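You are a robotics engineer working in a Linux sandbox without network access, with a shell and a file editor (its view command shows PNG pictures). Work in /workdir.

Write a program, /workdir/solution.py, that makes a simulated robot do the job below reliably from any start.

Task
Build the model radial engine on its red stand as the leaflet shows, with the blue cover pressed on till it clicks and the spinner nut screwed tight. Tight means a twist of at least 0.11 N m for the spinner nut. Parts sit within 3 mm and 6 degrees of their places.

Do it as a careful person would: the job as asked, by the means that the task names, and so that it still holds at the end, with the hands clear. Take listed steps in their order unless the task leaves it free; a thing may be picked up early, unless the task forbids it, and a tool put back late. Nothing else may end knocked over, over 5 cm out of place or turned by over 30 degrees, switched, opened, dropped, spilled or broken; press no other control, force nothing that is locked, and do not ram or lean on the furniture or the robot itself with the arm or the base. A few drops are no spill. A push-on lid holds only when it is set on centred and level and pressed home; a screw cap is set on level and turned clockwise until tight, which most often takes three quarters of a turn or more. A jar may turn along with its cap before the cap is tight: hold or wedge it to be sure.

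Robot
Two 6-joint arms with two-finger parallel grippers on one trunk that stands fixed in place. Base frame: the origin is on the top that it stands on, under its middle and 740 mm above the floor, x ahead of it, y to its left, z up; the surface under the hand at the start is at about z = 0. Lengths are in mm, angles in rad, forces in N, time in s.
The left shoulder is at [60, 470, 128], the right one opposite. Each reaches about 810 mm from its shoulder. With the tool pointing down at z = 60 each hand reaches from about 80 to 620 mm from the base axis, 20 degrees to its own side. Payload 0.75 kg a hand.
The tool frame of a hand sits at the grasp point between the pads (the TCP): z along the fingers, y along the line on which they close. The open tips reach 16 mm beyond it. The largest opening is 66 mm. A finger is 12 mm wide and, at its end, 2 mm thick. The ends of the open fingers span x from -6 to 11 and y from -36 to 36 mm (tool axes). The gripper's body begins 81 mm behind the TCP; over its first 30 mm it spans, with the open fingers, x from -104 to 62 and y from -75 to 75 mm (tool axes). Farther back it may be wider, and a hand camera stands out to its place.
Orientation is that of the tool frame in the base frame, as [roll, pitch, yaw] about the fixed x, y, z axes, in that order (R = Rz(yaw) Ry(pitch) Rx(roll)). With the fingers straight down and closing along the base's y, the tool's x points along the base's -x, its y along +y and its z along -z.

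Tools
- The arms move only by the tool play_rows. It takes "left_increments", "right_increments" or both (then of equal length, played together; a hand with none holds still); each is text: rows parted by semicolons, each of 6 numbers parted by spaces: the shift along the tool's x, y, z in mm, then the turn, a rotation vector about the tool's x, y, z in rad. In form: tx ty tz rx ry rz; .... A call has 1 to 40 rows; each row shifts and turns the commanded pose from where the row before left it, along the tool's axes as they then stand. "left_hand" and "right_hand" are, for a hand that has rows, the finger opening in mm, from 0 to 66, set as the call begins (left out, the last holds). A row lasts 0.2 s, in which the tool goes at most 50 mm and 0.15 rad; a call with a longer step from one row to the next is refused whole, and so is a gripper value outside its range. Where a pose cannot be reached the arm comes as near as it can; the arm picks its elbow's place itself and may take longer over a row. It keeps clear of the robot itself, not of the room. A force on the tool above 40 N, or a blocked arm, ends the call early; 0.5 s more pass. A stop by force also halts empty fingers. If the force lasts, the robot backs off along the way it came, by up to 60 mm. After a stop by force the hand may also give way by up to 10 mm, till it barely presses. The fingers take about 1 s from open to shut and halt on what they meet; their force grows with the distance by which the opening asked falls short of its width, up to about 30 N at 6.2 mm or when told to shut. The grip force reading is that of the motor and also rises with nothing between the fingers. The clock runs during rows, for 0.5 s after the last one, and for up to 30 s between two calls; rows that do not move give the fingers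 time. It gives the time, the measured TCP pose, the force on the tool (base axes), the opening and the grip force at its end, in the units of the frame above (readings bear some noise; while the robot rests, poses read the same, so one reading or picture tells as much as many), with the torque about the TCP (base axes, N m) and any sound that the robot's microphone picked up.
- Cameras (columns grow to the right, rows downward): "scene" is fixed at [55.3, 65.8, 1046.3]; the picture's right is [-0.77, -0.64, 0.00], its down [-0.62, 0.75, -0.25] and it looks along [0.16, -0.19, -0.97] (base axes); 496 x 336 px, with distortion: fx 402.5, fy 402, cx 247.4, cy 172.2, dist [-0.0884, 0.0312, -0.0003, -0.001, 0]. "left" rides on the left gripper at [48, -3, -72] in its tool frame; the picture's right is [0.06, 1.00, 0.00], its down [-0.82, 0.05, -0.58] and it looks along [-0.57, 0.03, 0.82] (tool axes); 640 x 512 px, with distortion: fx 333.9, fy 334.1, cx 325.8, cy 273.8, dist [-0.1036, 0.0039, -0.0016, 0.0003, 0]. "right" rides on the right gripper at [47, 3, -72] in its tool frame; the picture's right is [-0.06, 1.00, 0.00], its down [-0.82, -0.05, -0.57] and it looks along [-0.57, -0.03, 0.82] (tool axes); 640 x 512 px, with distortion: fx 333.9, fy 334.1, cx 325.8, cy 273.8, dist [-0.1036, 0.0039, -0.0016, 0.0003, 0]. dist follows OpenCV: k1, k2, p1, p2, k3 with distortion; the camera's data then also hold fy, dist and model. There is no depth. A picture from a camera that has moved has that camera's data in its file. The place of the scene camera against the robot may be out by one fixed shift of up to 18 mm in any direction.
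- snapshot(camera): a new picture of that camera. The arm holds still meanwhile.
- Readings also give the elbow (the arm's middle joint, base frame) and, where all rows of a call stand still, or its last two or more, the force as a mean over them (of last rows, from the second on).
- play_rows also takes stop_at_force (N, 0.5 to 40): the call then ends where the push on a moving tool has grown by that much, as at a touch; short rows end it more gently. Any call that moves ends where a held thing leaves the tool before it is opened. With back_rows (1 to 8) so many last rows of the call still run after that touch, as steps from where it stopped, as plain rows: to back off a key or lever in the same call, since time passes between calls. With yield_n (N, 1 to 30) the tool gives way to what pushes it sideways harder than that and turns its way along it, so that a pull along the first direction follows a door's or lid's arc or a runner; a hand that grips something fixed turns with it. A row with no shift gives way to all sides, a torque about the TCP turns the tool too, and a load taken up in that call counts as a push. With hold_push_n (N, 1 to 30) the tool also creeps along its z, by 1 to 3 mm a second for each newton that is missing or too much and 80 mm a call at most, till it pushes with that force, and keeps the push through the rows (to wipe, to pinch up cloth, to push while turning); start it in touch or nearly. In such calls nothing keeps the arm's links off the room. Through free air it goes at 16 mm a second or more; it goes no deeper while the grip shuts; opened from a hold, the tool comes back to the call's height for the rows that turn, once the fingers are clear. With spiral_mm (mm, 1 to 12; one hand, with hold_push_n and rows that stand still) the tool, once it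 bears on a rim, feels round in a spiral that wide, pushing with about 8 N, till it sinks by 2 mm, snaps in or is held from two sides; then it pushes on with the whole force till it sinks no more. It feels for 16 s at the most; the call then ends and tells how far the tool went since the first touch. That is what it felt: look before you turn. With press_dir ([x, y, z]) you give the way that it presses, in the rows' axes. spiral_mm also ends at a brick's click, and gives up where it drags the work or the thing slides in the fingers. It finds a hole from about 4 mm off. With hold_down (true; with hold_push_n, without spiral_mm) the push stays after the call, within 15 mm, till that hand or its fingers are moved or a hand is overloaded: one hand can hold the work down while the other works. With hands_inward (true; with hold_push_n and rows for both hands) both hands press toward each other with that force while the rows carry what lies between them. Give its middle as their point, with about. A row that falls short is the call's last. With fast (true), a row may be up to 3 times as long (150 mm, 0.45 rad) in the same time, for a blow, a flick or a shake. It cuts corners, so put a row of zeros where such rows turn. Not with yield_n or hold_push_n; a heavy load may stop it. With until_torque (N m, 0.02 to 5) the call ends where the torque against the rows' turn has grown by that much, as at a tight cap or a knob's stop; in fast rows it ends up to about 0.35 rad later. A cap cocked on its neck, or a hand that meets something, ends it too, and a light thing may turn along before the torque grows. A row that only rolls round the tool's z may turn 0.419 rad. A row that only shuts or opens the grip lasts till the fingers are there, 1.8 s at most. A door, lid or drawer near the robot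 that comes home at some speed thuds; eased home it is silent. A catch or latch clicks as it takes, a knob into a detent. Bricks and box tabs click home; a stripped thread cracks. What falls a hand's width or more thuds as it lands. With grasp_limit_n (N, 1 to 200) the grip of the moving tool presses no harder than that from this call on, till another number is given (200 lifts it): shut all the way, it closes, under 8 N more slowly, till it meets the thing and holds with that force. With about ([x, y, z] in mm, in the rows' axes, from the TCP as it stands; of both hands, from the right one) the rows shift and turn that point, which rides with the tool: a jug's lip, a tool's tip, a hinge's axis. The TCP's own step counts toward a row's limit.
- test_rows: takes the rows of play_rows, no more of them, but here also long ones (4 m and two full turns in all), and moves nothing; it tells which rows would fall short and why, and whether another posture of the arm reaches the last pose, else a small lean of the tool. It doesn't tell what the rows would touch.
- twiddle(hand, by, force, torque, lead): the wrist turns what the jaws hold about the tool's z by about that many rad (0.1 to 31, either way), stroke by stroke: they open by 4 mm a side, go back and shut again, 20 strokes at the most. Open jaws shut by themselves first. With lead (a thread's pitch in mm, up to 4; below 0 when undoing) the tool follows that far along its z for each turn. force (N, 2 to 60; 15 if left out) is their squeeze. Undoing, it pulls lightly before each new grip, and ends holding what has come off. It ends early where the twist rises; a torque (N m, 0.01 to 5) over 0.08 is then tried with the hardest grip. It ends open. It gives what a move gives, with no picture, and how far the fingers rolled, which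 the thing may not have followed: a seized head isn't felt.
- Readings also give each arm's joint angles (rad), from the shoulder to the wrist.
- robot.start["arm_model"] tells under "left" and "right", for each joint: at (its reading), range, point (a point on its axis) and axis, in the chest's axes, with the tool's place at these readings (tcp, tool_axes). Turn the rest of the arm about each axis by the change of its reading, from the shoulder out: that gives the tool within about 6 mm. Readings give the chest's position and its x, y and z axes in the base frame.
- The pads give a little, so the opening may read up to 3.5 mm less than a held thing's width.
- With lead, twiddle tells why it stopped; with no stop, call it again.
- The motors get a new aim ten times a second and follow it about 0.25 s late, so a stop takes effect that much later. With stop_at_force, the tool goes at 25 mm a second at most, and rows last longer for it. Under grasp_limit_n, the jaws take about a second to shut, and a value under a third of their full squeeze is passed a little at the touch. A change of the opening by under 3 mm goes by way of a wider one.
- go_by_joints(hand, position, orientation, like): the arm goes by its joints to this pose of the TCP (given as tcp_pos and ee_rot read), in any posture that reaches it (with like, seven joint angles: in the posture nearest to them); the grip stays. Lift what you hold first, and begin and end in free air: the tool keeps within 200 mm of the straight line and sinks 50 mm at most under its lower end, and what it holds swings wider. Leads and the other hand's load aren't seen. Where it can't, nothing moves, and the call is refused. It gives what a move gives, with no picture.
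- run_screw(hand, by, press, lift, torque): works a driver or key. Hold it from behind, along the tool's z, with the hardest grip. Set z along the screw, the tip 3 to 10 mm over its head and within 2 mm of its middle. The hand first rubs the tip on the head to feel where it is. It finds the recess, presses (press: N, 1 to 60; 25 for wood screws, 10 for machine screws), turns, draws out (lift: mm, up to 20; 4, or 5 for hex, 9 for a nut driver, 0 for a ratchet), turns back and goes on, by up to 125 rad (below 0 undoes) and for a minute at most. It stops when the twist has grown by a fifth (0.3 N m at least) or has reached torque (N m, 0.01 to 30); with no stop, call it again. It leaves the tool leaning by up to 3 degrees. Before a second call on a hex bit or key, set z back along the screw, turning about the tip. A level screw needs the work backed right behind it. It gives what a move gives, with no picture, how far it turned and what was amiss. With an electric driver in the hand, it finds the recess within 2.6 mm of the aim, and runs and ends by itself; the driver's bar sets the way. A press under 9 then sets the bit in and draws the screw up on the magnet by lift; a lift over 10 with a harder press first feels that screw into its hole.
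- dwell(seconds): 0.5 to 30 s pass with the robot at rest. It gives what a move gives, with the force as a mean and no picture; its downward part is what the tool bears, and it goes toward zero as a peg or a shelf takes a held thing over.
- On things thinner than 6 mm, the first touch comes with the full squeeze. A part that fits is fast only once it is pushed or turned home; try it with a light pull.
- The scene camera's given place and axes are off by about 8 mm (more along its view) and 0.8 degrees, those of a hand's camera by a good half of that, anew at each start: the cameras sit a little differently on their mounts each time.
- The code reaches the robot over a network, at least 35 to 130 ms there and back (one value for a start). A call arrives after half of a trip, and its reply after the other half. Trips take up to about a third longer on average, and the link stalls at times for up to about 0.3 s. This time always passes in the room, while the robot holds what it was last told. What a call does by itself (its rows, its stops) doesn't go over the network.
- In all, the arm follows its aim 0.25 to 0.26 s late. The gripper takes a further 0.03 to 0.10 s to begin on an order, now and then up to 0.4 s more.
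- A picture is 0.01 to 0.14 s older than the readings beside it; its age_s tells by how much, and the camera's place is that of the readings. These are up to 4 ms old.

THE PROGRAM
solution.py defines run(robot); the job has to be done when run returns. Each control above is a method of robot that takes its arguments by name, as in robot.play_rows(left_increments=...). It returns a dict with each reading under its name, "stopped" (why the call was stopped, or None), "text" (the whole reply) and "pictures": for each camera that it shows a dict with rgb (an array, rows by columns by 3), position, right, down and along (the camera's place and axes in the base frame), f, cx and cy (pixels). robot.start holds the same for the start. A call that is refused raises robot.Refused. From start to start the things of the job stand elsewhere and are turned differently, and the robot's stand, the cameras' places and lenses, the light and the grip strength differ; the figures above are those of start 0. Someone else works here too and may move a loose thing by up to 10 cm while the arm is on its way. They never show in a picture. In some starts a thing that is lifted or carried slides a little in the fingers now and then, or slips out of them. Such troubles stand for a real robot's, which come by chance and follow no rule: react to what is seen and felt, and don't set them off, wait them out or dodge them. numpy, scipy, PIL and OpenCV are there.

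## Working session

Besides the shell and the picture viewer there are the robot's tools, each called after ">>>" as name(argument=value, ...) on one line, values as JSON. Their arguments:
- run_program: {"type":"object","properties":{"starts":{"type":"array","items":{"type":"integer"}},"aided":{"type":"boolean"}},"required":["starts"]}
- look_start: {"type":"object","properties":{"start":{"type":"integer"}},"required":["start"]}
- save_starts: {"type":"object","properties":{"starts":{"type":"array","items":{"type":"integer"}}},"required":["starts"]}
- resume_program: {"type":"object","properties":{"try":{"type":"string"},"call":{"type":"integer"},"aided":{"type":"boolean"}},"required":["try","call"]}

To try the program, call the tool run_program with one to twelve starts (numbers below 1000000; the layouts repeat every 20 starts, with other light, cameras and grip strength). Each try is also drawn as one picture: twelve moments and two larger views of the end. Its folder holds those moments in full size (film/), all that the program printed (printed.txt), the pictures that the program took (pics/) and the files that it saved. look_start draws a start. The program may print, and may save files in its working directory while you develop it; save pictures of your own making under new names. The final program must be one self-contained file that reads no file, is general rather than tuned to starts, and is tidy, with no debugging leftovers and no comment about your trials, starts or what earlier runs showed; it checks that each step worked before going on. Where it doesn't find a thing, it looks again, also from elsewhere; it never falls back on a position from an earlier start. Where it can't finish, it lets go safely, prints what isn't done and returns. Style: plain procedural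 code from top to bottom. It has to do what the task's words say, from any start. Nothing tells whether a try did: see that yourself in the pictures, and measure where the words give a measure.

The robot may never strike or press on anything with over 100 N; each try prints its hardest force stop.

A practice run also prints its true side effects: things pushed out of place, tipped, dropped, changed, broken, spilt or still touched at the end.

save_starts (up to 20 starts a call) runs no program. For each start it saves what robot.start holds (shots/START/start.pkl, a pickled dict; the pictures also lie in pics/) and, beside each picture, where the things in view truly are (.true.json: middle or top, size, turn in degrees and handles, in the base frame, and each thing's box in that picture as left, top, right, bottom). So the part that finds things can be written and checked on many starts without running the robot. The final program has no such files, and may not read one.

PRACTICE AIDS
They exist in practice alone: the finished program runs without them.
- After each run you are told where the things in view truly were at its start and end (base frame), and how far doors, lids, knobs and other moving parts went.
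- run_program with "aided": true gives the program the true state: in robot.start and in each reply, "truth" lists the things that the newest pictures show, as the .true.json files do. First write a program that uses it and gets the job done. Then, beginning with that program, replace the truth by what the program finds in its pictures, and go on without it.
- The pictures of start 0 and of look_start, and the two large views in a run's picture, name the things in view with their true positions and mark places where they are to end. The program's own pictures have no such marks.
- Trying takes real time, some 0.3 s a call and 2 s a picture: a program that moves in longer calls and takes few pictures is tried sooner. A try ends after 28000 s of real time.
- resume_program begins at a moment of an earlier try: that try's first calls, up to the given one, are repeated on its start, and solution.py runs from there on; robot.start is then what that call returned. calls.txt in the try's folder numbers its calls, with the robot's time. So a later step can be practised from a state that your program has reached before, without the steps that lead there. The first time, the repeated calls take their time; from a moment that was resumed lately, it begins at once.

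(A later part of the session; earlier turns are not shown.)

```bash
cd /workdir; cat src/70_handle.py
```

```text
# ---------------------------------------------------------------- picking and placing

def check_in_hand(arm, pic):
    """Measure how the load sits in the fingers: much as it was gripped, unless the picture shows plainly that it has slid.
    Small round parts show their tilt poorly."""
    thing, tool = arm.load, tool_at(arm)
    thing.pose, squat = tool @ thing.gripped, thing.kind.radius < 36 and len(thing.kind.turns) > 1
    pads, sway = shift(*apply(inv(thing.gripped), PADS)), (1.5, .6, 1) if squat else (3, 4, 3)
    prior = near(thing.pose @ pads, (1, .5, 1), sway, tool)
    fits = [judged(thing, tool @ thing.in_hand, [pic], lambda T: prior(T @ pads), (4, 2.5))]
    fits += [refit(thing, pic, (2.5, .5, 3), degrees, tool, pads[:3, 3]) for degrees in [sway] * int(squat) + [(4, 8, 2.5)]]
    best = np.argmax([fit.score - doubt for fit, doubt in zip(fits, (0, .035, .12))])
    dbg('   in hand', 'SLID' * best, told(inv(tool) @ fits[best].pose, thing.gripped), '%.2f %.2f' % (fits[best].match, fits[best].colour), np.array([f.score for f in fits]), 'w', arm.width, truth_near(thing.kind, fits[best].pose))  # DBG
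    if fits[best].match > .3:
        thing.in_hand = inv(tool) @ fits[best].pose
        thing.gripped = thing.in_hand if best else thing.gripped
    thing.pose = tool @ thing.in_hand


def check_engine(pic):
    """Measure where the engine stands; it is loose on the mat. Once the cover hides the crankcase, the parts on it help."""
    names = ('cylinder', 'cover', 'housing', 'spacer') if S.parts['cover'][0].done else ()
    riders = [thing for name in names for thing in S.parts[name] if thing.done]
    flat = shift(*S.engine.pose[:2, 3]) @ turn(z=heading(S.engine.pose))
    fit = fit_shape(S.engine, flat, [pic], near(flat, (1.5, 1.5, .5), (.1, .1, 2)), count=500, riders=riders)
    if fit.match < .38:
        wide = fit_shape(S.engine, flat, [pic], near(flat, (8, 8, .5), (.1, .1, 8)), (40, 40, 28, 20, 14, 7, 4, 2.5), 500, riders=riders)
        dbg('   WIDE', told(fit.pose), told(wide.pose), '%.2f %.2f' % (fit.match, wide.match))  # DBG
        fit = wide if wide.match > fit.match + .06 else fit
    dbg('   engine', told(fit.pose), '%.2f' % fit.match, fit.points, 'grid', getattr(pic, 'grid', None))  # DBG
    if fit.match > .28:
        moved, S.engine.pose = fit.pose @ inv(S.engine.pose), fit.pose
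        for thing in S.things[1:]:
            if thing.pose is not None and not thing.held and on_stand(thing):
                thing.pose = moved @ thing.pose


def check_place(arm, thing):
    """Look at a part that should lie before the hand, and measure its pose. False if it isn't there."""
    pic = look(arm)
    if on_stand(thing):
        check_engine(pic)
        fit = refit(thing, pic, (1.2, 1.2, 2.5), (3, 3, 4))
    else:
        sway = 2 if levelled(thing.kind, thing.pose)[1] else 5
        fit = refit(thing, pic, (4, 4, .8), (sway, sway, 8))
    dbg('   place', thing.kind.name, told(fit.pose), 'moved', told(fit.pose, thing.pose), '%.2f %.2f' % (fit.match, fit.colour), truth_near(thing.kind, fit.pose))  # DBG
    if fit.good:
        thing.pose = fit.pose @ turn(z=-heading(inv(thing.pose) @ fit.pose) * (len(thing.kind.turns) > 2))
    return fit.good


def reach_round(arm, T):
    """Bring the open fingers to the tool pose T, along their own direction. False if they don't get there."""
    glide(arm, T @ shift(z=-22), 7)
    settle(arm, T @ shift(z=-22), 1.8, 4, 2.5 * DEG, tries=2)
    glide(arm, T, 4, rest=2)
    settle(arm, T, 1.3, .8, 2.5 * DEG, tries=3)
    miss = apply(inv(T) @ tool_at(arm), FINGERTIP) - FINGERTIP
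    dbg('   at grip', miss)  # DBG
    return norm(miss) < 4


def take_hold(move):
    """Check that the part still lies there, and shut the fingers on it."""
    arm, thing = move.arm, move.thing
    thing.pose = thing.pose @ move.turn
    opening, planned = min(move.gap + ROOM_TO_TAKE, OPEN), thing.pose @ move.grip
    thing.failed.append(planned)
    take_turn(arm)
    travel(arm, joints_for(arm, planned @ shift(z=-HOVER)), opening)
    if not check_place(arm, thing):
        lose(thing)
        raise Trouble('the %s is not where it was' % thing.kind.name)
    T = thing.pose @ move.grip
    spare, expected = elbow_room(arm, np.array([T, planned]), move.gap, ROOM_TO_TAKE, thing)
    if norm((T - planned)[:3, 3]) > 8 or spare < min(expected, .6) - 1.1:
        thing.failed.pop()
        raise Trouble('the %s has shifted' % thing.kind.name)
    if not reach_round(arm, T):
        raise Trouble('the fingers did not get round the %s' % thing.kind.name)
    set_grip(arm, 0, 4, grasp_limit_n=200)
    dbg('   shut', arm.width, arm.squeeze)  # DBG
    if not move.gap - 7.5 < arm.width < move.gap + 3:
        raise Trouble('the fingers did not close on the %s' % thing.kind.name)
    tool = tool_at(arm)
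    thing.in_hand = inv(tool) @ thing.pose
    thing.in_hand[1, 3] -= apply(inv(tool) @ T, FINGERTIP)[1] - move.aside
    thing.gripped, thing.held, thing.gap, arm.load = thing.in_hand, True, arm.width, thing


def lift(arm):
    thing, tool = arm.load, tool_at(arm)
    height = lift_for(thing)
    plunge(arm, shift(z=min(height, 14)) @ tool, FINGERTIP)
    glide(arm, shift(z=height) @ tool, 6)
    check_in_hand(arm, look(arm))
    thing.failed = []


def let_go(arm):
    """Open the fingers a little and draw back. Easing off first could pull the cover from its catch."""
    thing = arm.load
    if not (thing.kind is S.kinds.cover and S.cover_fast):
        relax(arm)
    thing.pose, thing.held, arm.load = tool_at(arm) @ thing.in_hand, False, None
    set_grip(arm, thing.gap + 1 + ROOM_TO_LEAVE)
    glide(arm, tool_at(arm) @ shift(z=-HOVER), 6)


def holding_at(thing, T, height):
    """The tool pose that holds a thing so high over the pose T."""
    return shift(z=height) @ T @ inv(thing.in_hand)


def leave(arm):
    """Let go of the load on the ground, and see how it has come to lie."""
    thing = arm.load
    let_go(arm)
    thing.pose, thing.parked, thing.failed = levelled(thing.kind, rested(thing.kind, thing.pose))[0], thing.parked + 1, []
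    if not check_place(arm, thing):
        lose(thing)


def drag(arm, aside):
    """Slide the load away from what it lies hard against."""
    tool = tool_at(arm)
    glide(arm, shift(*tool[:2, 1] * 4.5 * aside, .5) @ tool, 3, free=False)
    leave(arm)


def park(arm, goal):
    thing = arm.load
    travel(arm, joints_for(arm, holding_at(thing, goal, LIFT)))
    check_in_hand(arm, look(arm))
    glide(arm, holding_at(thing, goal, 5), 6)
    settle(arm, holding_at(thing, goal, 5), 4, 3, 2.5 * DEG, tries=1)
    plunge(arm, holding_at(thing, goal, -1.5))
    leave(arm)


def sight(arm, goal):
    """Measure the load and the engine in one picture, and make sure that the load can still be seated as it is held."""
    thing, pic = arm.load, look(arm)
    check_in_hand(arm, pic)
    check_engine(pic)
    T = holding_at(thing, S.engine.pose @ goal, 0)
    if joints_for(arm, T)[2] < .45 or clearance(arm, T, thing.gap + 1, but=[thing]) < -2.5:
        raise Trouble('the %s has slid too far in the fingers' % thing.kind.name)


def off_seat(arm, goal):
    """Where the load's leading point is, against where it has to end."""
    nose = arm.load.kind.nose
    return apply(tool_at(arm) @ arm.load.in_hand, nose) - apply(S.engine.pose @ goal, nose)


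def pass_gate(arm, goal, gate, across):
    """Line the load up just over a narrow place and let it in; failing that, feel around it."""
    thing = arm.load
    if off_seat(arm, goal)[2] > gate + 15:
        glide(arm, holding_at(thing, S.engine.pose @ goal, gate + 5), 4, free=False)
        sight(arm, goal)
    for aside in np.vstack([np.zeros((2, 3)), circle(.9, 0, 4), circle(1.5, 0, 5)]):
        T, nose = holding_at(thing, S.engine.pose @ goal @ shift(*aside), gate), apply(thing.in_hand, thing.kind.nose)
        rise = jacobian(arm, nose)[:, 1]
        lean = rise[3:] / rise[2] * (.7 * gate if gate < LAST_STRETCH else 0)  # the shoulder takes it back on the way down
        settle(arm, nudged(T @ shift(*nose), np.r_[0, 0, 4, lean]) @ shift(*-nose), 2.5, 2, 1.2 * DEG, nose)
        line_up(arm, nose, apply(T, nose), across)
        dbg('   over gate', off_seat(arm, goal))  # DBG
        for _ in range(2):
            if off_seat(arm, goal)[2] > gate - 3.3:
                swing(arm, nose, off_seat(arm, goal)[2] - gate + 4.5)
                dbg('   by arm', off_seat(arm, goal))  # DBG
        sight(arm, goal)
        dbg('   gate', gate, off_seat(arm, goal))  # DBG
        if off_seat(arm, goal)[2] < max(gate - 2.3, .6) or norm(off_seat(arm, goal) / [1.2, 1.2, 2.3]) < 1:
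            return
        swing(arm, nose, off_seat(arm, goal)[2] - gate - 4)
        sight(arm, goal)
    raise Trouble('the %s does not go in' % thing.kind.name)


def snap_on(arm, point):
    """Press ever harder till the cover has clicked."""
    for force in (6, 10, 15, 20, 26, 32):
        if not S.cover_fast:
            bear_down(arm, force, point, 3)
    return S.cover_fast


def insert(arm, goal):
    thing = arm.load
    travel(arm, joints_for(arm, holding_at(thing, S.engine.pose @ goal, clear_height(thing.kind))))
    sight(arm, goal)
    for gate, across in thing.kind.gates:
        pass_gate(arm, goal, gate, across)
    for attempt in range(3):
        if attempt:
            sight(arm, goal)
        if attempt or off_seat(arm, goal)[2] > LAST_STRETCH:
            glide(arm, holding_at(thing, S.engine.pose @ goal, 7), 4, free=False)
        nose = apply(thing.in_hand, thing.kind.nose)
        plunge(arm, holding_at(thing, S.engine.pose @ goal, -2), nose)
        if snap_on(arm, nose) if thing.kind is S.kinds.cover else off_seat(arm, goal)[2] < 3.3:
            break
        dbg('   STUCK', off_seat(arm, goal))  # DBG
    dbg('   down', off_seat(arm, goal))  # DBG
    let_go(arm)
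    check_seat(arm, thing, goal)
    if not thing.done:
        raise Trouble('the %s is not on its seat' % thing.kind.name)


def check_seat(arm, thing, goal):
    """Count a part as done if a picture shows it on its seat, rather than on a ledge over it or where it was left."""
    pic, fits = look(arm), []
    check_engine(pic)
    seat = S.engine.pose @ goal
    guesses = [seat] + [shift(z=gate) @ seat for gate, _ in thing.kind.gates if gate > 8]
    if thing.pose is not None and norm((thing.pose - seat)[:3, 3]) > 4:
        guesses.append(thing.pose)
    for T in guesses:
        thing.pose = T
        fits.append(refit(thing, pic, *(((.5, .5, 2.5), (3, 3, 6)) if T is seat else ((1.5, 1.5, 2.5), (5, 5, 6)))))
    fit = max(fits, key=lambda fit: fit.good + fit.score + .05 * (fit is fits[0]))
    off = inv(seat) @ fit.pose
    dbg('   ON', thing.kind.name, told(off), '%.2f %.2f' % (fit.match, fit.colour), np.array([f.score for f in fits]), truth_near(thing.kind, fit.pose))  # DBG
    slack = 2.5 if thing.kind is S.kinds.cylinder else 4
    thing.done = fit.good and norm(off[:2, 3]) < 3 and off[2, 3] < slack and tilt(off) < 8 * DEG
    thing.pose = seat if thing.done and len(thing.kind.turns) > 2 else fit.pose
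    if not fit.good:
        lose(thing)


def look_at_seat(thing, goal):
    """See whether a part that was lost over the engine has dropped onto it."""
    arm, target = nearer_arm(), apply(S.engine.pose @ goal, thing.kind.middle)
    take_turn(arm)
    options = viewpoints(arm, target, 165)
    steepness = unit((tool_at(arm, options) @ arm.mount)[:, :3, 3] - target)[:, 2]
    if go_to_best(arm, options, -np.abs(steepness - .9) - .02 * norm(options - arm.q)):
        check_seat(arm, thing, goal)


def put_aside(arm):
    """Put the load down on bare mat."""
    thing = arm.load
    thing.pose = tool_at(arm) @ thing.in_hand
    lie = max((lie for lie, _ in ways_to_lie(thing)), key=lambda lie: thing.pose[2, :3] @ lie[2, :3])
    poses = parking_places(thing, lie) @ laid(thing.kind, lie)
    cost = strain(arm, poses @ inv(thing.in_hand), LIFT)
    if on_stand(thing):
        glide(arm, shift(z=lift_for(thing)) @ tool_at(arm), 4, free=False)
    for P in poses[np.argsort(cost)][:np.isfinite(cost).sum()]:
        if clearance(arm, P @ inv(thing.in_hand), thing.gap + ROOM_TO_LEAVE, but=[thing]) > -2.5:
            return park(arm, P)


def recover():
    """After a mishap: hands empty and clear."""
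    for arm in S.arms:
        for step in (put_aside, put_aside, let_go):
            try:
                if arm.load:
                    step(arm)
            except Exception as trouble:
                dbg('CLEARING', trouble, '' if isinstance(trouble, Trouble) else __import__('traceback').format_exc())  # DBG
                print('While clearing up:', trouble)
        if clearance(arm, tool_at(arm), arm.width) < 10:
            if arm.grip < arm.width - 3:
                set_grip(arm, arm.width + ROOM_TO_LEAVE)
            glide(arm, tool_at(arm) @ shift(z=-HOVER), 6)


def persist(step, *args, tries=3):
    """Do a step, and after a mishap clear up and do it again."""
    for left in reversed(range(tries)):
        try:
            return step(*args)
        except Exception as trouble:
            dbg('TROUBLE', trouble, '' if isinstance(trouble, Trouble) else __import__('traceback').format_exc())  # DBG
            recover()
            if not left:
                raise
            print('Trying again:', trouble)


def bring(name, slot):
    """Bring a loose part of this kind to its seat on the engine, by way of the mat where it needs another grip."""
    things = [thing for thing in S.parts[name] if not thing.done]
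    seat = turn(z=slot * SECTOR) @ things[0].kind.seat
    for _ in range(5):
        for thing in things:
            if thing.pose is None and thing.last is not None and norm(thing.last[:2]) < STAND_RADIUS + 30:
                look_at_seat(thing, seat)
                if thing.done:
                    return
            if thing.pose is None and (thing.last is not None or all(other.pose is None for other in things)):
                search(thing)
        found = [thing for thing in things if thing.pose is not None]
        begun = [thing for thing in found if thing.parked or on_stand(thing)]
        move = plan(begun or found, seat)
        if not np.isfinite(move.cost):
            lose(move.thing)
            raise Trouble('no hand can take the %s as it lies' % move.thing.kind.name)
        dbg('MOVE', move.arm.name, move.thing.kind.name, told(move.thing.pose), 'park ' + told(move.goal) if move.parking else 'seat', '%.1f' % move.cost, 'grip', told(move.grip @ turn(y=np.pi)))  # DBG
        take_hold(move)
        if move.aside:
            drag(move.arm, move.aside)
            continue
        lift(move.arm)
        if not move.parking:
            return insert(move.arm, move.goal)
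        park(move.arm, move.goal)
    raise Trouble('the %s does not get into a grip that seats it' % things[0].kind.name)


def mount(name, slot):
    persist(bring, name, slot, tries=8)
```

```bash
cd /workdir; cat src/60_plan.py src/55_survey.py
```

```text
# ---------------------------------------------------------------- planning grips

TIP = shift(*-FINGERTIP)
HOVER, LIFT, LAST_STRETCH = 40., 34., 19.
ROOM_TO_TAKE, ROOM_TO_LEAVE = 12., 7.
DETOUR = 1.5


def grip(T, gap, cost, seating=False, aside=0.):
    """A tool pose in a part's frame, given by where the fingertips come; the part's width there; how much worse than
    the best the grip is; whether it can seat the part; and how far off the part's middle the open fingers stand."""
    return T @ shift(y=aside) @ TIP, gap, cost, seating, aside


def side_grips(gap, heights, yaws=(0,)):
    return [grip(shift(z=height + 5 * abs(np.sin(lean))) @ upright(yaw, lean), gap,
                 ((lean - .1) / .7) ** 2 + 4 * yaw ** 2 + .15 * (height - heights[0]), abs(lean) < .75)
            for lean in np.arange(-50, 51, 10) * DEG for height in heights for yaw in yaws]


def toppled_grips(gap, height):
    return [grip(shift(z=height) @ upright(0, side * lean * DEG) @ shift(z=4), gap, 2)
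            for lean in (62, 72, 82, 95, 110, 125, 150, 175) for side in (-1, 1)]


def blade_grips():
    """For a propeller whose hub is out of reach: near the end of a blade; or at its root, only to drag it off a wall."""
    return [grip(shift(x, 0, z) @ upright(yaw, lean * DEG), gap, cost + z / 5, aside=aside)
            for x, z, gap, cost, aside in [(105, 2, 20.2, 3, 0)] + [(20, z, 12.4, 2, side * 4.5) for z in (3, 5, 6.5) for side in (1, -1)]
            for yaw in (0, np.pi) for lean in (-15, 0, 15)]


def ring_grips():
    return [grip(shift(0, -56.5, 5) @ turn(x=roll * DEG) @ upright(yaw, lean * DEG) @ shift(z=6), 10, (lean / 15) ** 2, True)
            for roll in (10, 20, 30) for yaw in (0, np.pi) for lean in (-15, 0, 15)]


def cylinder_grips():
    """Across the barrel, with the camera over the foot to seat it; and from end to end, to roll it over."""
    across = [grip(shift(-8, 0, 0) @ turn(x=roll * DEG) @ upright(yaw, lean * DEG) @ shift(z=5), 23,
                   (wrap(roll, 180) / 30) ** 2 + ((lean - 12) / 35) ** 2 + .3 * (yaw != 0), abs(roll) < 90 and abs(lean) < 40 and yaw == 0)
              for roll in (-20, -10, 0, 10, 20, 180) for yaw in (np.pi, 0) for lean in (-48, -32, -24, -16, -8, 0, 8, 16, 24, 32, 48)]
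    return across + [grip(turn(x=roll * DEG) @ upright(yaw), 56.6, 1) for roll in range(0, 360, 10) for yaw in (np.pi / 2, -np.pi / 2)]


def teach_handling(kinds):
    """For each kind: its grips, the turns that leave it the same, its seat on the engine, the point that goes
    in first, and its gates: the heights over the seat at which it meets something narrow, and how true it must be there."""
    round_about = 24
    for kind, holds, count, seat, gates in (
            (kinds.exhaust, ring_grips(), round_about, shift(z=33), [(6, .6)]),
            (kinds.cylinder, cylinder_grips(), 1, shift(53.4, 0, 57.5), [(18.5, .33)]),
            (kinds.cover, side_grips(31.8, [9.5]), round_about, shift(z=67.1), [(67.9, .9), (39.4, .35)]),
            (kinds.ignition, side_grips(44.8, [1.6]), round_about, shift(z=73.9), [(12.6, .45)]),
            (kinds.housing, side_grips(32.5, [1.5]) + toppled_grips(32.5, 3), round_about, shift(z=86.7), [(48.3, .9), (19.8, .35)]),
            (kinds.propeller, side_grips(25.5, [2.5, 5, 8], (-.25, 0, .25)) + blade_grips(), 2,
             shift(z=106.8) @ turn(z=np.pi / 2), [(28.2, .35)]),
            (kinds.spacer, side_grips(22.7, [1.4]) + toppled_grips(22.7, 4), round_about, shift(z=118.8), [(16.2, .4)]),
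            (kinds.nut, side_grips(25.8, [1.5]) + toppled_grips(25.8, 5), round_about, shift(z=133.3), [(2, .35)])):
        kind.grips = Bag(**dict(zip(('poses', 'gaps', 'costs', 'seating', 'asides'), map(np.array, zip(*holds)))))
        kind.seat, kind.gates = seat, gates
        kind.turns = np.array([turn(z=2 * np.pi * k / count) for k in range(count)])
        kind.nose = (-26.5, 0, -9) if kind is kinds.cylinder else (0, 0, 0)


def seen_free(X):
    """Whether some picture showed bare ground behind each of these points."""
    free = np.zeros(X.shape[:-1], bool)
    for pic in S.views:
        eye = pic.camera[:3, 3]
        behind = X + (X - eye) * (X[..., 2:] - MAT / 2) / (eye[2] - X[..., 2:])
        free |= colour_at(pic, X) == np.where(off_board(behind) < 0, list(COLOURS).index('mat'), list(COLOURS).index('table'))
    return free


def strain(arm, T, rise):
    """How awkward these tool poses are; infinite where the arm cannot reach them, or not from behind and above."""
    q = joints_for(arm, T)
    able = within_reach(arm, T, q) & (T[..., 2, 2] < -.45)
    for other in (T @ shift(z=-HOVER), shift(z=rise) @ T):
        able &= within_reach(arm, other, joints_for(arm, other))
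    cost = (np.arccos(np.clip(-T[..., 2, 2], -1, 1)) / .9) ** 2 + 2 * np.maximum(.9 - q[..., 2], 0) + .15 * q[..., 3] ** 2
    return np.where(able, cost, np.inf)


def elbow_room(arm, T, gap, room, thing):
    """The hand's clearance at each of these poses: on the way there, open, and shut on the thing."""
    opening = min(gap + room, OPEN)
    return np.minimum.reduce([clearance(arm, T @ shift(z=-back), width, but=[thing])
                              for back, width in ((HOVER / 2, opening), (0, opening), (0, gap))])


def crowding(arm, T, gap, room, thing):
    """How cramped the hand is at each of these poses; infinite where it doesn't fit."""
    spare = elbow_room(arm, T, gap, room, thing)
    return np.where(spare > -1.2, .25 * np.maximum(4.5 - spare, 0) + 6 * (spare < .6), np.inf)


def visits(arm, thing, poses, room, rise, usable=True):
    """The cost of having the hand at the thing, for each of its poses (rows) and grips (columns)."""
    holds = thing.kind.grips
    T = poses[:, None] @ holds.poses
    cost = np.where(usable, strain(arm, T, rise), np.inf)
    for gap in np.unique(holds.gaps):
        rows, columns = np.nonzero(np.isfinite(cost) & (holds.gaps == gap))
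        for first in range(0, len(rows), 60):
            some = rows[first:first + 60], columns[first:first + 60]
            cost[some] += crowding(arm, T[some], gap, room, thing)
    return cost


def taking(arm, thing):
    """Like visits, for picking the thing up. Unseen spots and grips that have failed count against."""
    kind = thing.kind
    poses = thing.pose @ kind.turns
    cost = visits(arm, thing, poses, ROOM_TO_TAKE, lift_for(thing))
    rows, columns = np.nonzero(np.isfinite(cost))
    T = poses[rows] @ kind.grips.poses[columns]
    if len(T) and not on_stand(thing):
        tips = np.array([(x, y, 16.) for x in (-2, 3, 8) for y in (-1, 1)]) * (kind.grips.gaps[columns, None, None] * [0, .5, 0] + [1, 7, 1])
        cost[rows, columns] += 1.2 * (1 - seen_free(apply(T, tips)).mean(1))
    for failed in thing.failed:
        cost[rows, columns] += 2 * np.exp(-(norm(T[:, :3, :3] - failed[:3, :3]).sum(1) / 1.2) ** 2)
    return cost


def lift_for(thing):
    """How far a thing must rise to come free of pegs, or of the engine if it is on it."""
    if not on_stand(thing):
        return LIFT
    return max(clear_height(thing.kind) + thing.kind.seat[2, 3] - thing.pose[2, 3], 10)


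def clear_height(kind):
    """The height over its seat from which a part is let down."""
    return (kind.gates[0][0] if kind is S.kinds.cylinder else SHAFT_TOP - kind.seat[2, 3]) + 10


def laid(kind, lie):
    return shift(z=-apply(lie, kind.corners)[:, 2].min()) @ lie


def parking_places(thing, lie):
    """Places and headings on the mat at which the thing could be put down, to be taken again; those seen bare come first."""
    kind = thing.kind
    x, y = np.meshgrid(np.arange(-140, 80, 30.), np.arange(-210, 211, 30.))
    spots = np.c_[x.ravel(), y.ravel(), np.full(x.size, MAT)]
    around = spots[:, None] + np.vstack([circle(r, 2) for r in np.linspace(8, 62 if 50 < kind.radius < 70 else 40, 5)])
    free = ((off_things(around + [0, 0, 10], [thing]).min(1) > 10) & (off_rests(around).min(1) > 0)
            & (norm(spots[:, :2] - S.engine.pose[:2, 3]) > STAND_RADIUS + 45))
    rank = norm(spots - [-60, 0, 0]) + 1000 * (seen_free(around).mean(1) < .97)
    places = np.array([shift(*spot) @ turn(z=yaw * DEG) for spot in spots[free][np.argsort(rank[free])]
                       for yaw in range(0, 360, 30)]).reshape(-1, 4, 4)
    X = apply(places @ laid(kind, lie), kind.skin[::len(kind.skin) // 100 + 1])
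    room = np.minimum.reduce([off_things(X, [thing]), off_things(X + 36 * UP, [thing]), off_furniture(X, S.arms[0].stand), off_rests(X) + 8])
    return places[room.min(1) > 9][:144]


def ways_to_lie(thing):
    """How a thing may be let go, and how it then lies. A toppled round part rights itself from a slant."""
    kind, slant = thing.kind, min(tilt(thing.pose), 125 * DEG)
    if slant < 45 * DEG or len(kind.turns) < 3:
        return [(lie, lie) for lie in (kind.lies[::2] if slant > 45 * DEG else kind.lies[:1])]
    return [pair for side in (1, -1) for pair in ((turn(y=side * 32 * DEG), np.eye(4)), (turn(y=side * slant),) * 2)]


def parking_table(thing):
    """Poses at which the thing may be let go and at which it then lies, and the cost of having a hand at them, by pose, arm and grip."""
    kind, holds, poses, costs = thing.kind, thing.kind.grips, [], []
    hands = [apply(G, np.vstack([fingers(min(gap + ROOM_TO_TAKE, OPEN)), S.body])) for G, gap in zip(holds.poses, holds.gaps)]
    for lies in ways_to_lie(thing):
        lies = np.array([laid(kind, lie) for lie in lies])
        base = np.where([[apply(lie, X)[:, 2].min() > 1 for X in hands] for lie in lies], holds.costs, np.inf)
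        for place in parking_places(thing, lies[1]):
            poses.append(place @ lies)
            costs.append([strain(arm, poses[-1][:, None] @ holds.poses, LIFT) + base for arm in S.arms])
    return np.array(poses), np.array(costs)


def move_of(thing, takes, which, goal, cost, parking):
    a, g = which
    holds = thing.kind.grips
    return Bag(arm=S.arms[a], thing=thing, turn=thing.kind.turns[np.argmin(takes[a, :, g])], grip=holds.poses[g], gap=holds.gaps[g],
               aside=holds.asides[g], goal=goal, cost=cost, parking=parking)


def best_of(cost):
    return np.unravel_index(np.argmin(cost), cost.shape)


def by_parking(thing, takes, seating):
    """The best move to a parking pose from which the thing gets to its seat in at most three more; None if there is none."""
    holds, checked = thing.kind.grips, set()
    poses, at = parking_table(thing)
    for _ in range(400 * bool(len(poses))):
        via = np.full_like(at[:, :, 0], np.inf)
        for _ in range(3):
            onward = at[:, :, 1] + np.minimum(seating, via.min(0))
            via = at[:, :, 0] + onward.min((1, 2), keepdims=True) + DETOUR
        total = via + takes.min(1)
        p, *first = best_of(total)
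        if not np.isfinite(total.min()):
            break
        unchecked = {(p, 0, *first), (p, 1, *best_of(onward[p]))} - checked
        if not unchecked:
            return move_of(thing, takes, first, poses[p, 0], total.min(), True)
        for p, when, a, g in unchecked:
            at[p, a, when, g] += crowding(S.arms[a], poses[p, when] @ holds.poses[g], holds.gaps[g], ROOM_TO_TAKE, thing)
        checked |= unchecked
    return None


def plan(things, seat):
    """The best next move to bring one of these like things to a seat: straight there, or to a parking pose first."""
    kind, moves = things[0].kind, []
    goals = seat @ kind.turns
    gives = np.array([visits(arm, things[0], S.engine.pose @ goals, ROOM_TO_LEAVE, clear_height(kind), kind.grips.seating) for arm in S.arms])
    seating = gives.min(1) + kind.grips.costs
    takes = [np.array([taking(arm, thing) for arm in S.arms]) for thing in things]
    for thing, take in zip(things, takes):
        cost = take.min(1) + seating
        a, g = best_of(cost)
        moves.append(move_of(thing, take, (a, g), goals[np.argmin(gives[a, :, g])], cost[a, g], False))
    for thing, take in sorted(zip(things, takes), key=lambda pair: (pair[1] + kind.grips.costs).min()):
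        best = min(move.cost for move in moves)
        if best > seating.min() + DETOUR * (1.5 + thing.parked) and not any(move.parking for move in moves):
            moves += filter(None, [by_parking(thing, take, seating)])
    return min(moves, key=lambda move: move.cost)


# ---------------------------------------------------------------- calibration

MODEL_GUESS = np.r_[np.zeros(6), .015, 350, 0, 0, np.zeros(8)]
MODEL_SPREAD = np.r_[.03, .015, .015, .06, .04, .04, .008, 150, 150, 1.5, 4, 4, 5, .005, .005, .005, .004, .007]


def set_model(arm, x):
    arm.model = x
    arm.zero, arm.flex, arm.stand = x[:6], x[6], x[7:10]
    arm.mount = nudged(arm.given_mount, x[10:16])
    arm.base = shift(*arm.shoulder - arm.stand) @ turn(*x[16:]) @ shift(*-arm.shoulder)


def whitener(weight, least):
    return np.linalg.inv(np.linalg.cholesky(np.linalg.inv(weight) + np.diag(np.square(least))))


def fit_model(arm):
    """Joint zeros, flex, the stand's place and the camera's seat, from the measured camera poses."""
    q = np.array([s.q for s in arm.sightings])
    seen = np.array([s.camera for s in arm.sightings])
    whiten = np.array([whitener(s.weight, np.r_[np.where(s.sure, .4, 30), .4, .0015, .0015, .0015]) for s in arm.sightings])

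    def misfit(x):
        set_model(arm, x)
        tips = arm.tips.whiten @ difference(arm.mount @ arm.tips.pose, np.eye(4)) if arm.tips else []
        return np.r_[(whiten @ difference(seen, tool_at(arm, q) @ arm.mount)[..., None]).ravel(), tips, (x - MODEL_GUESS) / MODEL_SPREAD]

    arm.drift = np.zeros(6)
    fit = least_squares(misfit, arm.model, x_scale=MODEL_SPREAD, loss='soft_l1', f_scale=2., max_nfev=40)
    misfit(fit.x)
    if arm.tips: dbg(arm.name, 'misfit', np.sqrt(np.mean(fit.fun[:6 * len(q) + 6].reshape(-1, 6) ** 2, axis=1)).round(1), 'zero', arm.zero / DEG, 'stand', arm.stand, 'mount', arm.model[10:13])  # DBG


def learn_from(arm, pic):
    """Measure a picture's camera pose from the mat, and fit the arm's model to it. False if the mat doesn't tell it."""
    first = len(arm.sightings) < 3
    fit = camera_from_grid(pic, first)
    if fit is None or fit.share < .75:
        return False
    for reach in (200, 20) if first else (20,):
        squares, leads = squares_off(pic, fit.camera, reach)
        fit.camera = shift(*-squares) @ fit.camera
    if leads.min() < 10 * first:
        return False
    colour = np.median(pic.rgb[green(pic) * pic.free > 0], 0)
    arm.sightings.append(Bag(q=pic.q, camera=fit.camera, weight=fit.weight, sure=leads > 45, colour=colour))
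    arm.green = np.median([s.colour for s in arm.sightings], 0)
    fit_model(arm)
    return True


def learn_fingertips(arm, pictures):
    """Pin the camera's seat down by the open fingers, which stand out in the mean of many pictures."""
    mean = Bag(rgb=sum(np.float32(pic.rgb) for pic in pictures) / len(pictures), K=arm.lens.K, dist=arm.lens.dist,
               camera=arm.mount, free=np.ones(arm.lens.size, np.uint8))
    develop(arm, mean)
    fit = fit_shape(Bag(kind=S.kinds.fingertips, held=False), np.eye(4), [mean], near(np.eye(4), 2, 1), (12, 7, 4, 2.5), among=[])
    dbg('tips', difference(fit.pose, np.eye(4)) / [1, 1, 1, DEG, DEG, DEG], round(fit.match, 2), fit.points)  # DBG
    if fit.match > .3:
        arm.tips = Bag(pose=inv(arm.mount) @ fit.pose, whiten=whitener(fit.weight, [.1, .1, .1, .004, .02, .003]))
        fit_model(arm)


# ---------------------------------------------------------------- looking around

SIGHT = np.array([-np.sin(17 * DEG), 0, np.cos(17 * DEG)])
STANCES = np.array([upright(yaw * DEG, lean * DEG) @ turn(x=roll * DEG)
                    for yaw in range(0, 360, 20) for lean in (-20, -5, 10, 25) for roll in (-20, 0, 20)])


def viewpoints(arm, target, distance):
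    """Joint angles at which the hand's camera sees target from that far, clear of the fingers."""
    T = STANCES.copy()
    T[:, :3, 3] = target - T[:, :3, :3] @ (arm.mount[:3, 3] + distance * SIGHT)
    q = joints_for(arm, T)
    return q[within_reach(arm, T, q)]


def novelty(q, earlier):
    return np.min([norm((q - e) * [1, 1, 1, 1, 1, .4]) for e in earlier] + [np.full(len(q), 1.2)], 0)


def go_to_best(arm, options, merit):
    """Travel to the best of many joint angles that is free. False if none is."""
    for q in options[np.argsort(-merit)][:60]:
        if clearance(arm, tool_at(arm, q), OPEN) > 10 and route(arm, q, OPEN):
            travel(arm, q, OPEN)
            return True
    return False


def covered(arm, camera, places):
    """Which places a camera sees well, or each of many cameras."""
    to = camera[..., None, :3, 3] - places
    free = sample(past_fingers(arm, OPEN), project(arm.lens, places, camera)) > 0
    engine = norm(places[:, :2] + to[..., :2] * (45 / to[..., 2:])) < 50
    return free & ~engine & (norm(to) < 420) & (unit(to)[..., 2] > .68)


def survey(arm, places, pictures, take, distance=300):
    """Add pictures until nearly every place is in two of them."""
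    for _ in range(9):
        seen = sum((covered(arm, pic.camera, places) for pic in pictures), np.zeros(len(places)))
        want = np.maximum(2 - seen, 0) ** 2
        if want.sum() <= .1 * len(places):
            break
        options = np.vstack([viewpoints(arm, target, distance) for target in RANDOM.choice(places, 8, p=want / want.sum())])
        gain = covered(arm, tool_at(arm, options) @ arm.mount, places) @ want
        merit = gain * (.3 + novelty(options, [pic.q for pic in pictures])) / (8 + norm(options - arm.q))
        if not gain.any() or not go_to_best(arm, options, merit):
            break
        pictures.append(take(arm))
    return pictures


def work_area(arm):
    """Places on this arm's half of the table."""
    x, y = np.meshgrid(np.arange(70, 580, 25.), np.arange(-20, 430, 25.) * arm.side)
    X = np.c_[x.ravel(), y.ravel(), np.full(x.size, 15.)] - arm.stand
    return X[(off_furniture(X, arm.stand) > 10) & (norm(X[:, :2]) > STAND_RADIUS)]


def study(arm):
    pic = snapshot(arm)
    learn_from(arm, pic)
    return pic


def get_bearings(arm):
    """Calibrate an arm on the mat while it looks over its half of the table. Gives the pictures."""
    pictures, tried = [], []
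    while len(pictures) < 3:
        options = viewpoints(arm, [0, 15 * arm.side, STAND_TOP], 310)
        merit = novelty(options, tried) - .15 * norm(options - arm.q) - .8 * tilt(tool_at(arm, options))
        if len(tried) == 9 or not go_to_best(arm, options, merit):
            raise Trouble('the %s camera does not find the red stand on its mat' % arm.name)
        tried.append(arm.q)
        pic = snapshot(arm)
        if learn_from(arm, pic):
            pictures.append(pic)
    learn_fingertips(arm, survey(arm, work_area(arm), pictures, study))
    for pic in pictures:
        place_by_model(arm, pic)
        place_by_grid(arm, pic)
        develop(arm, pic)
    return pictures


def take_turn(arm):
    """Get the other arm out of the way."""
    for other in S.arms:
        if other is not arm and norm(other.q - other.home) > .15:
            travel(other, other.home)


def take_stock():
    """Calibrate both arms and find the parts."""
    pictures = []
    for arm in S.arms:
        take_turn(arm)
        pictures += get_bearings(arm)
    places = np.vstack([work_area(arm) for arm in S.arms])
    for name in ('exhaust', 'propeller', 'cover', 'ignition', 'cylinder', 'nut', 'housing', 'spacer'):
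        for thing in S.parts[name]:
            thing.pose = None
        find(S.parts[name], pictures, places)
    S.views = [Bag(camera=pic.camera, K=pic.K, dist=pic.dist, names=pic.names) for pic in pictures]


def search(thing):
    """Look for a part: first around where it was last, then all over the table."""
    for reach in (130, np.inf) if thing.last is not None else (np.inf,):
        middle = np.zeros(3) if thing.last is None else thing.last
        for arm in sorted(S.arms, key=lambda arm: norm(arm.shoulder - arm.stand - middle)):
            places = work_area(arm)
            places = places[norm((places - middle)[:, :2]) < reach]
            if thing.pose is None and len(places):
                take_turn(arm)
                pictures = survey(arm, places, [], look, 260)
                for pic in pictures:
                    blank_engine(pic)
                if pictures:
                    find([thing], pictures, places, odd=True)
    if thing.pose is None:
        raise Trouble('the %s is nowhere to be seen' % thing.kind.name)


def lose(thing):
    thing.last, thing.pose, thing.held, thing.failed = thing.pose[:3, 3], None, False, []
```

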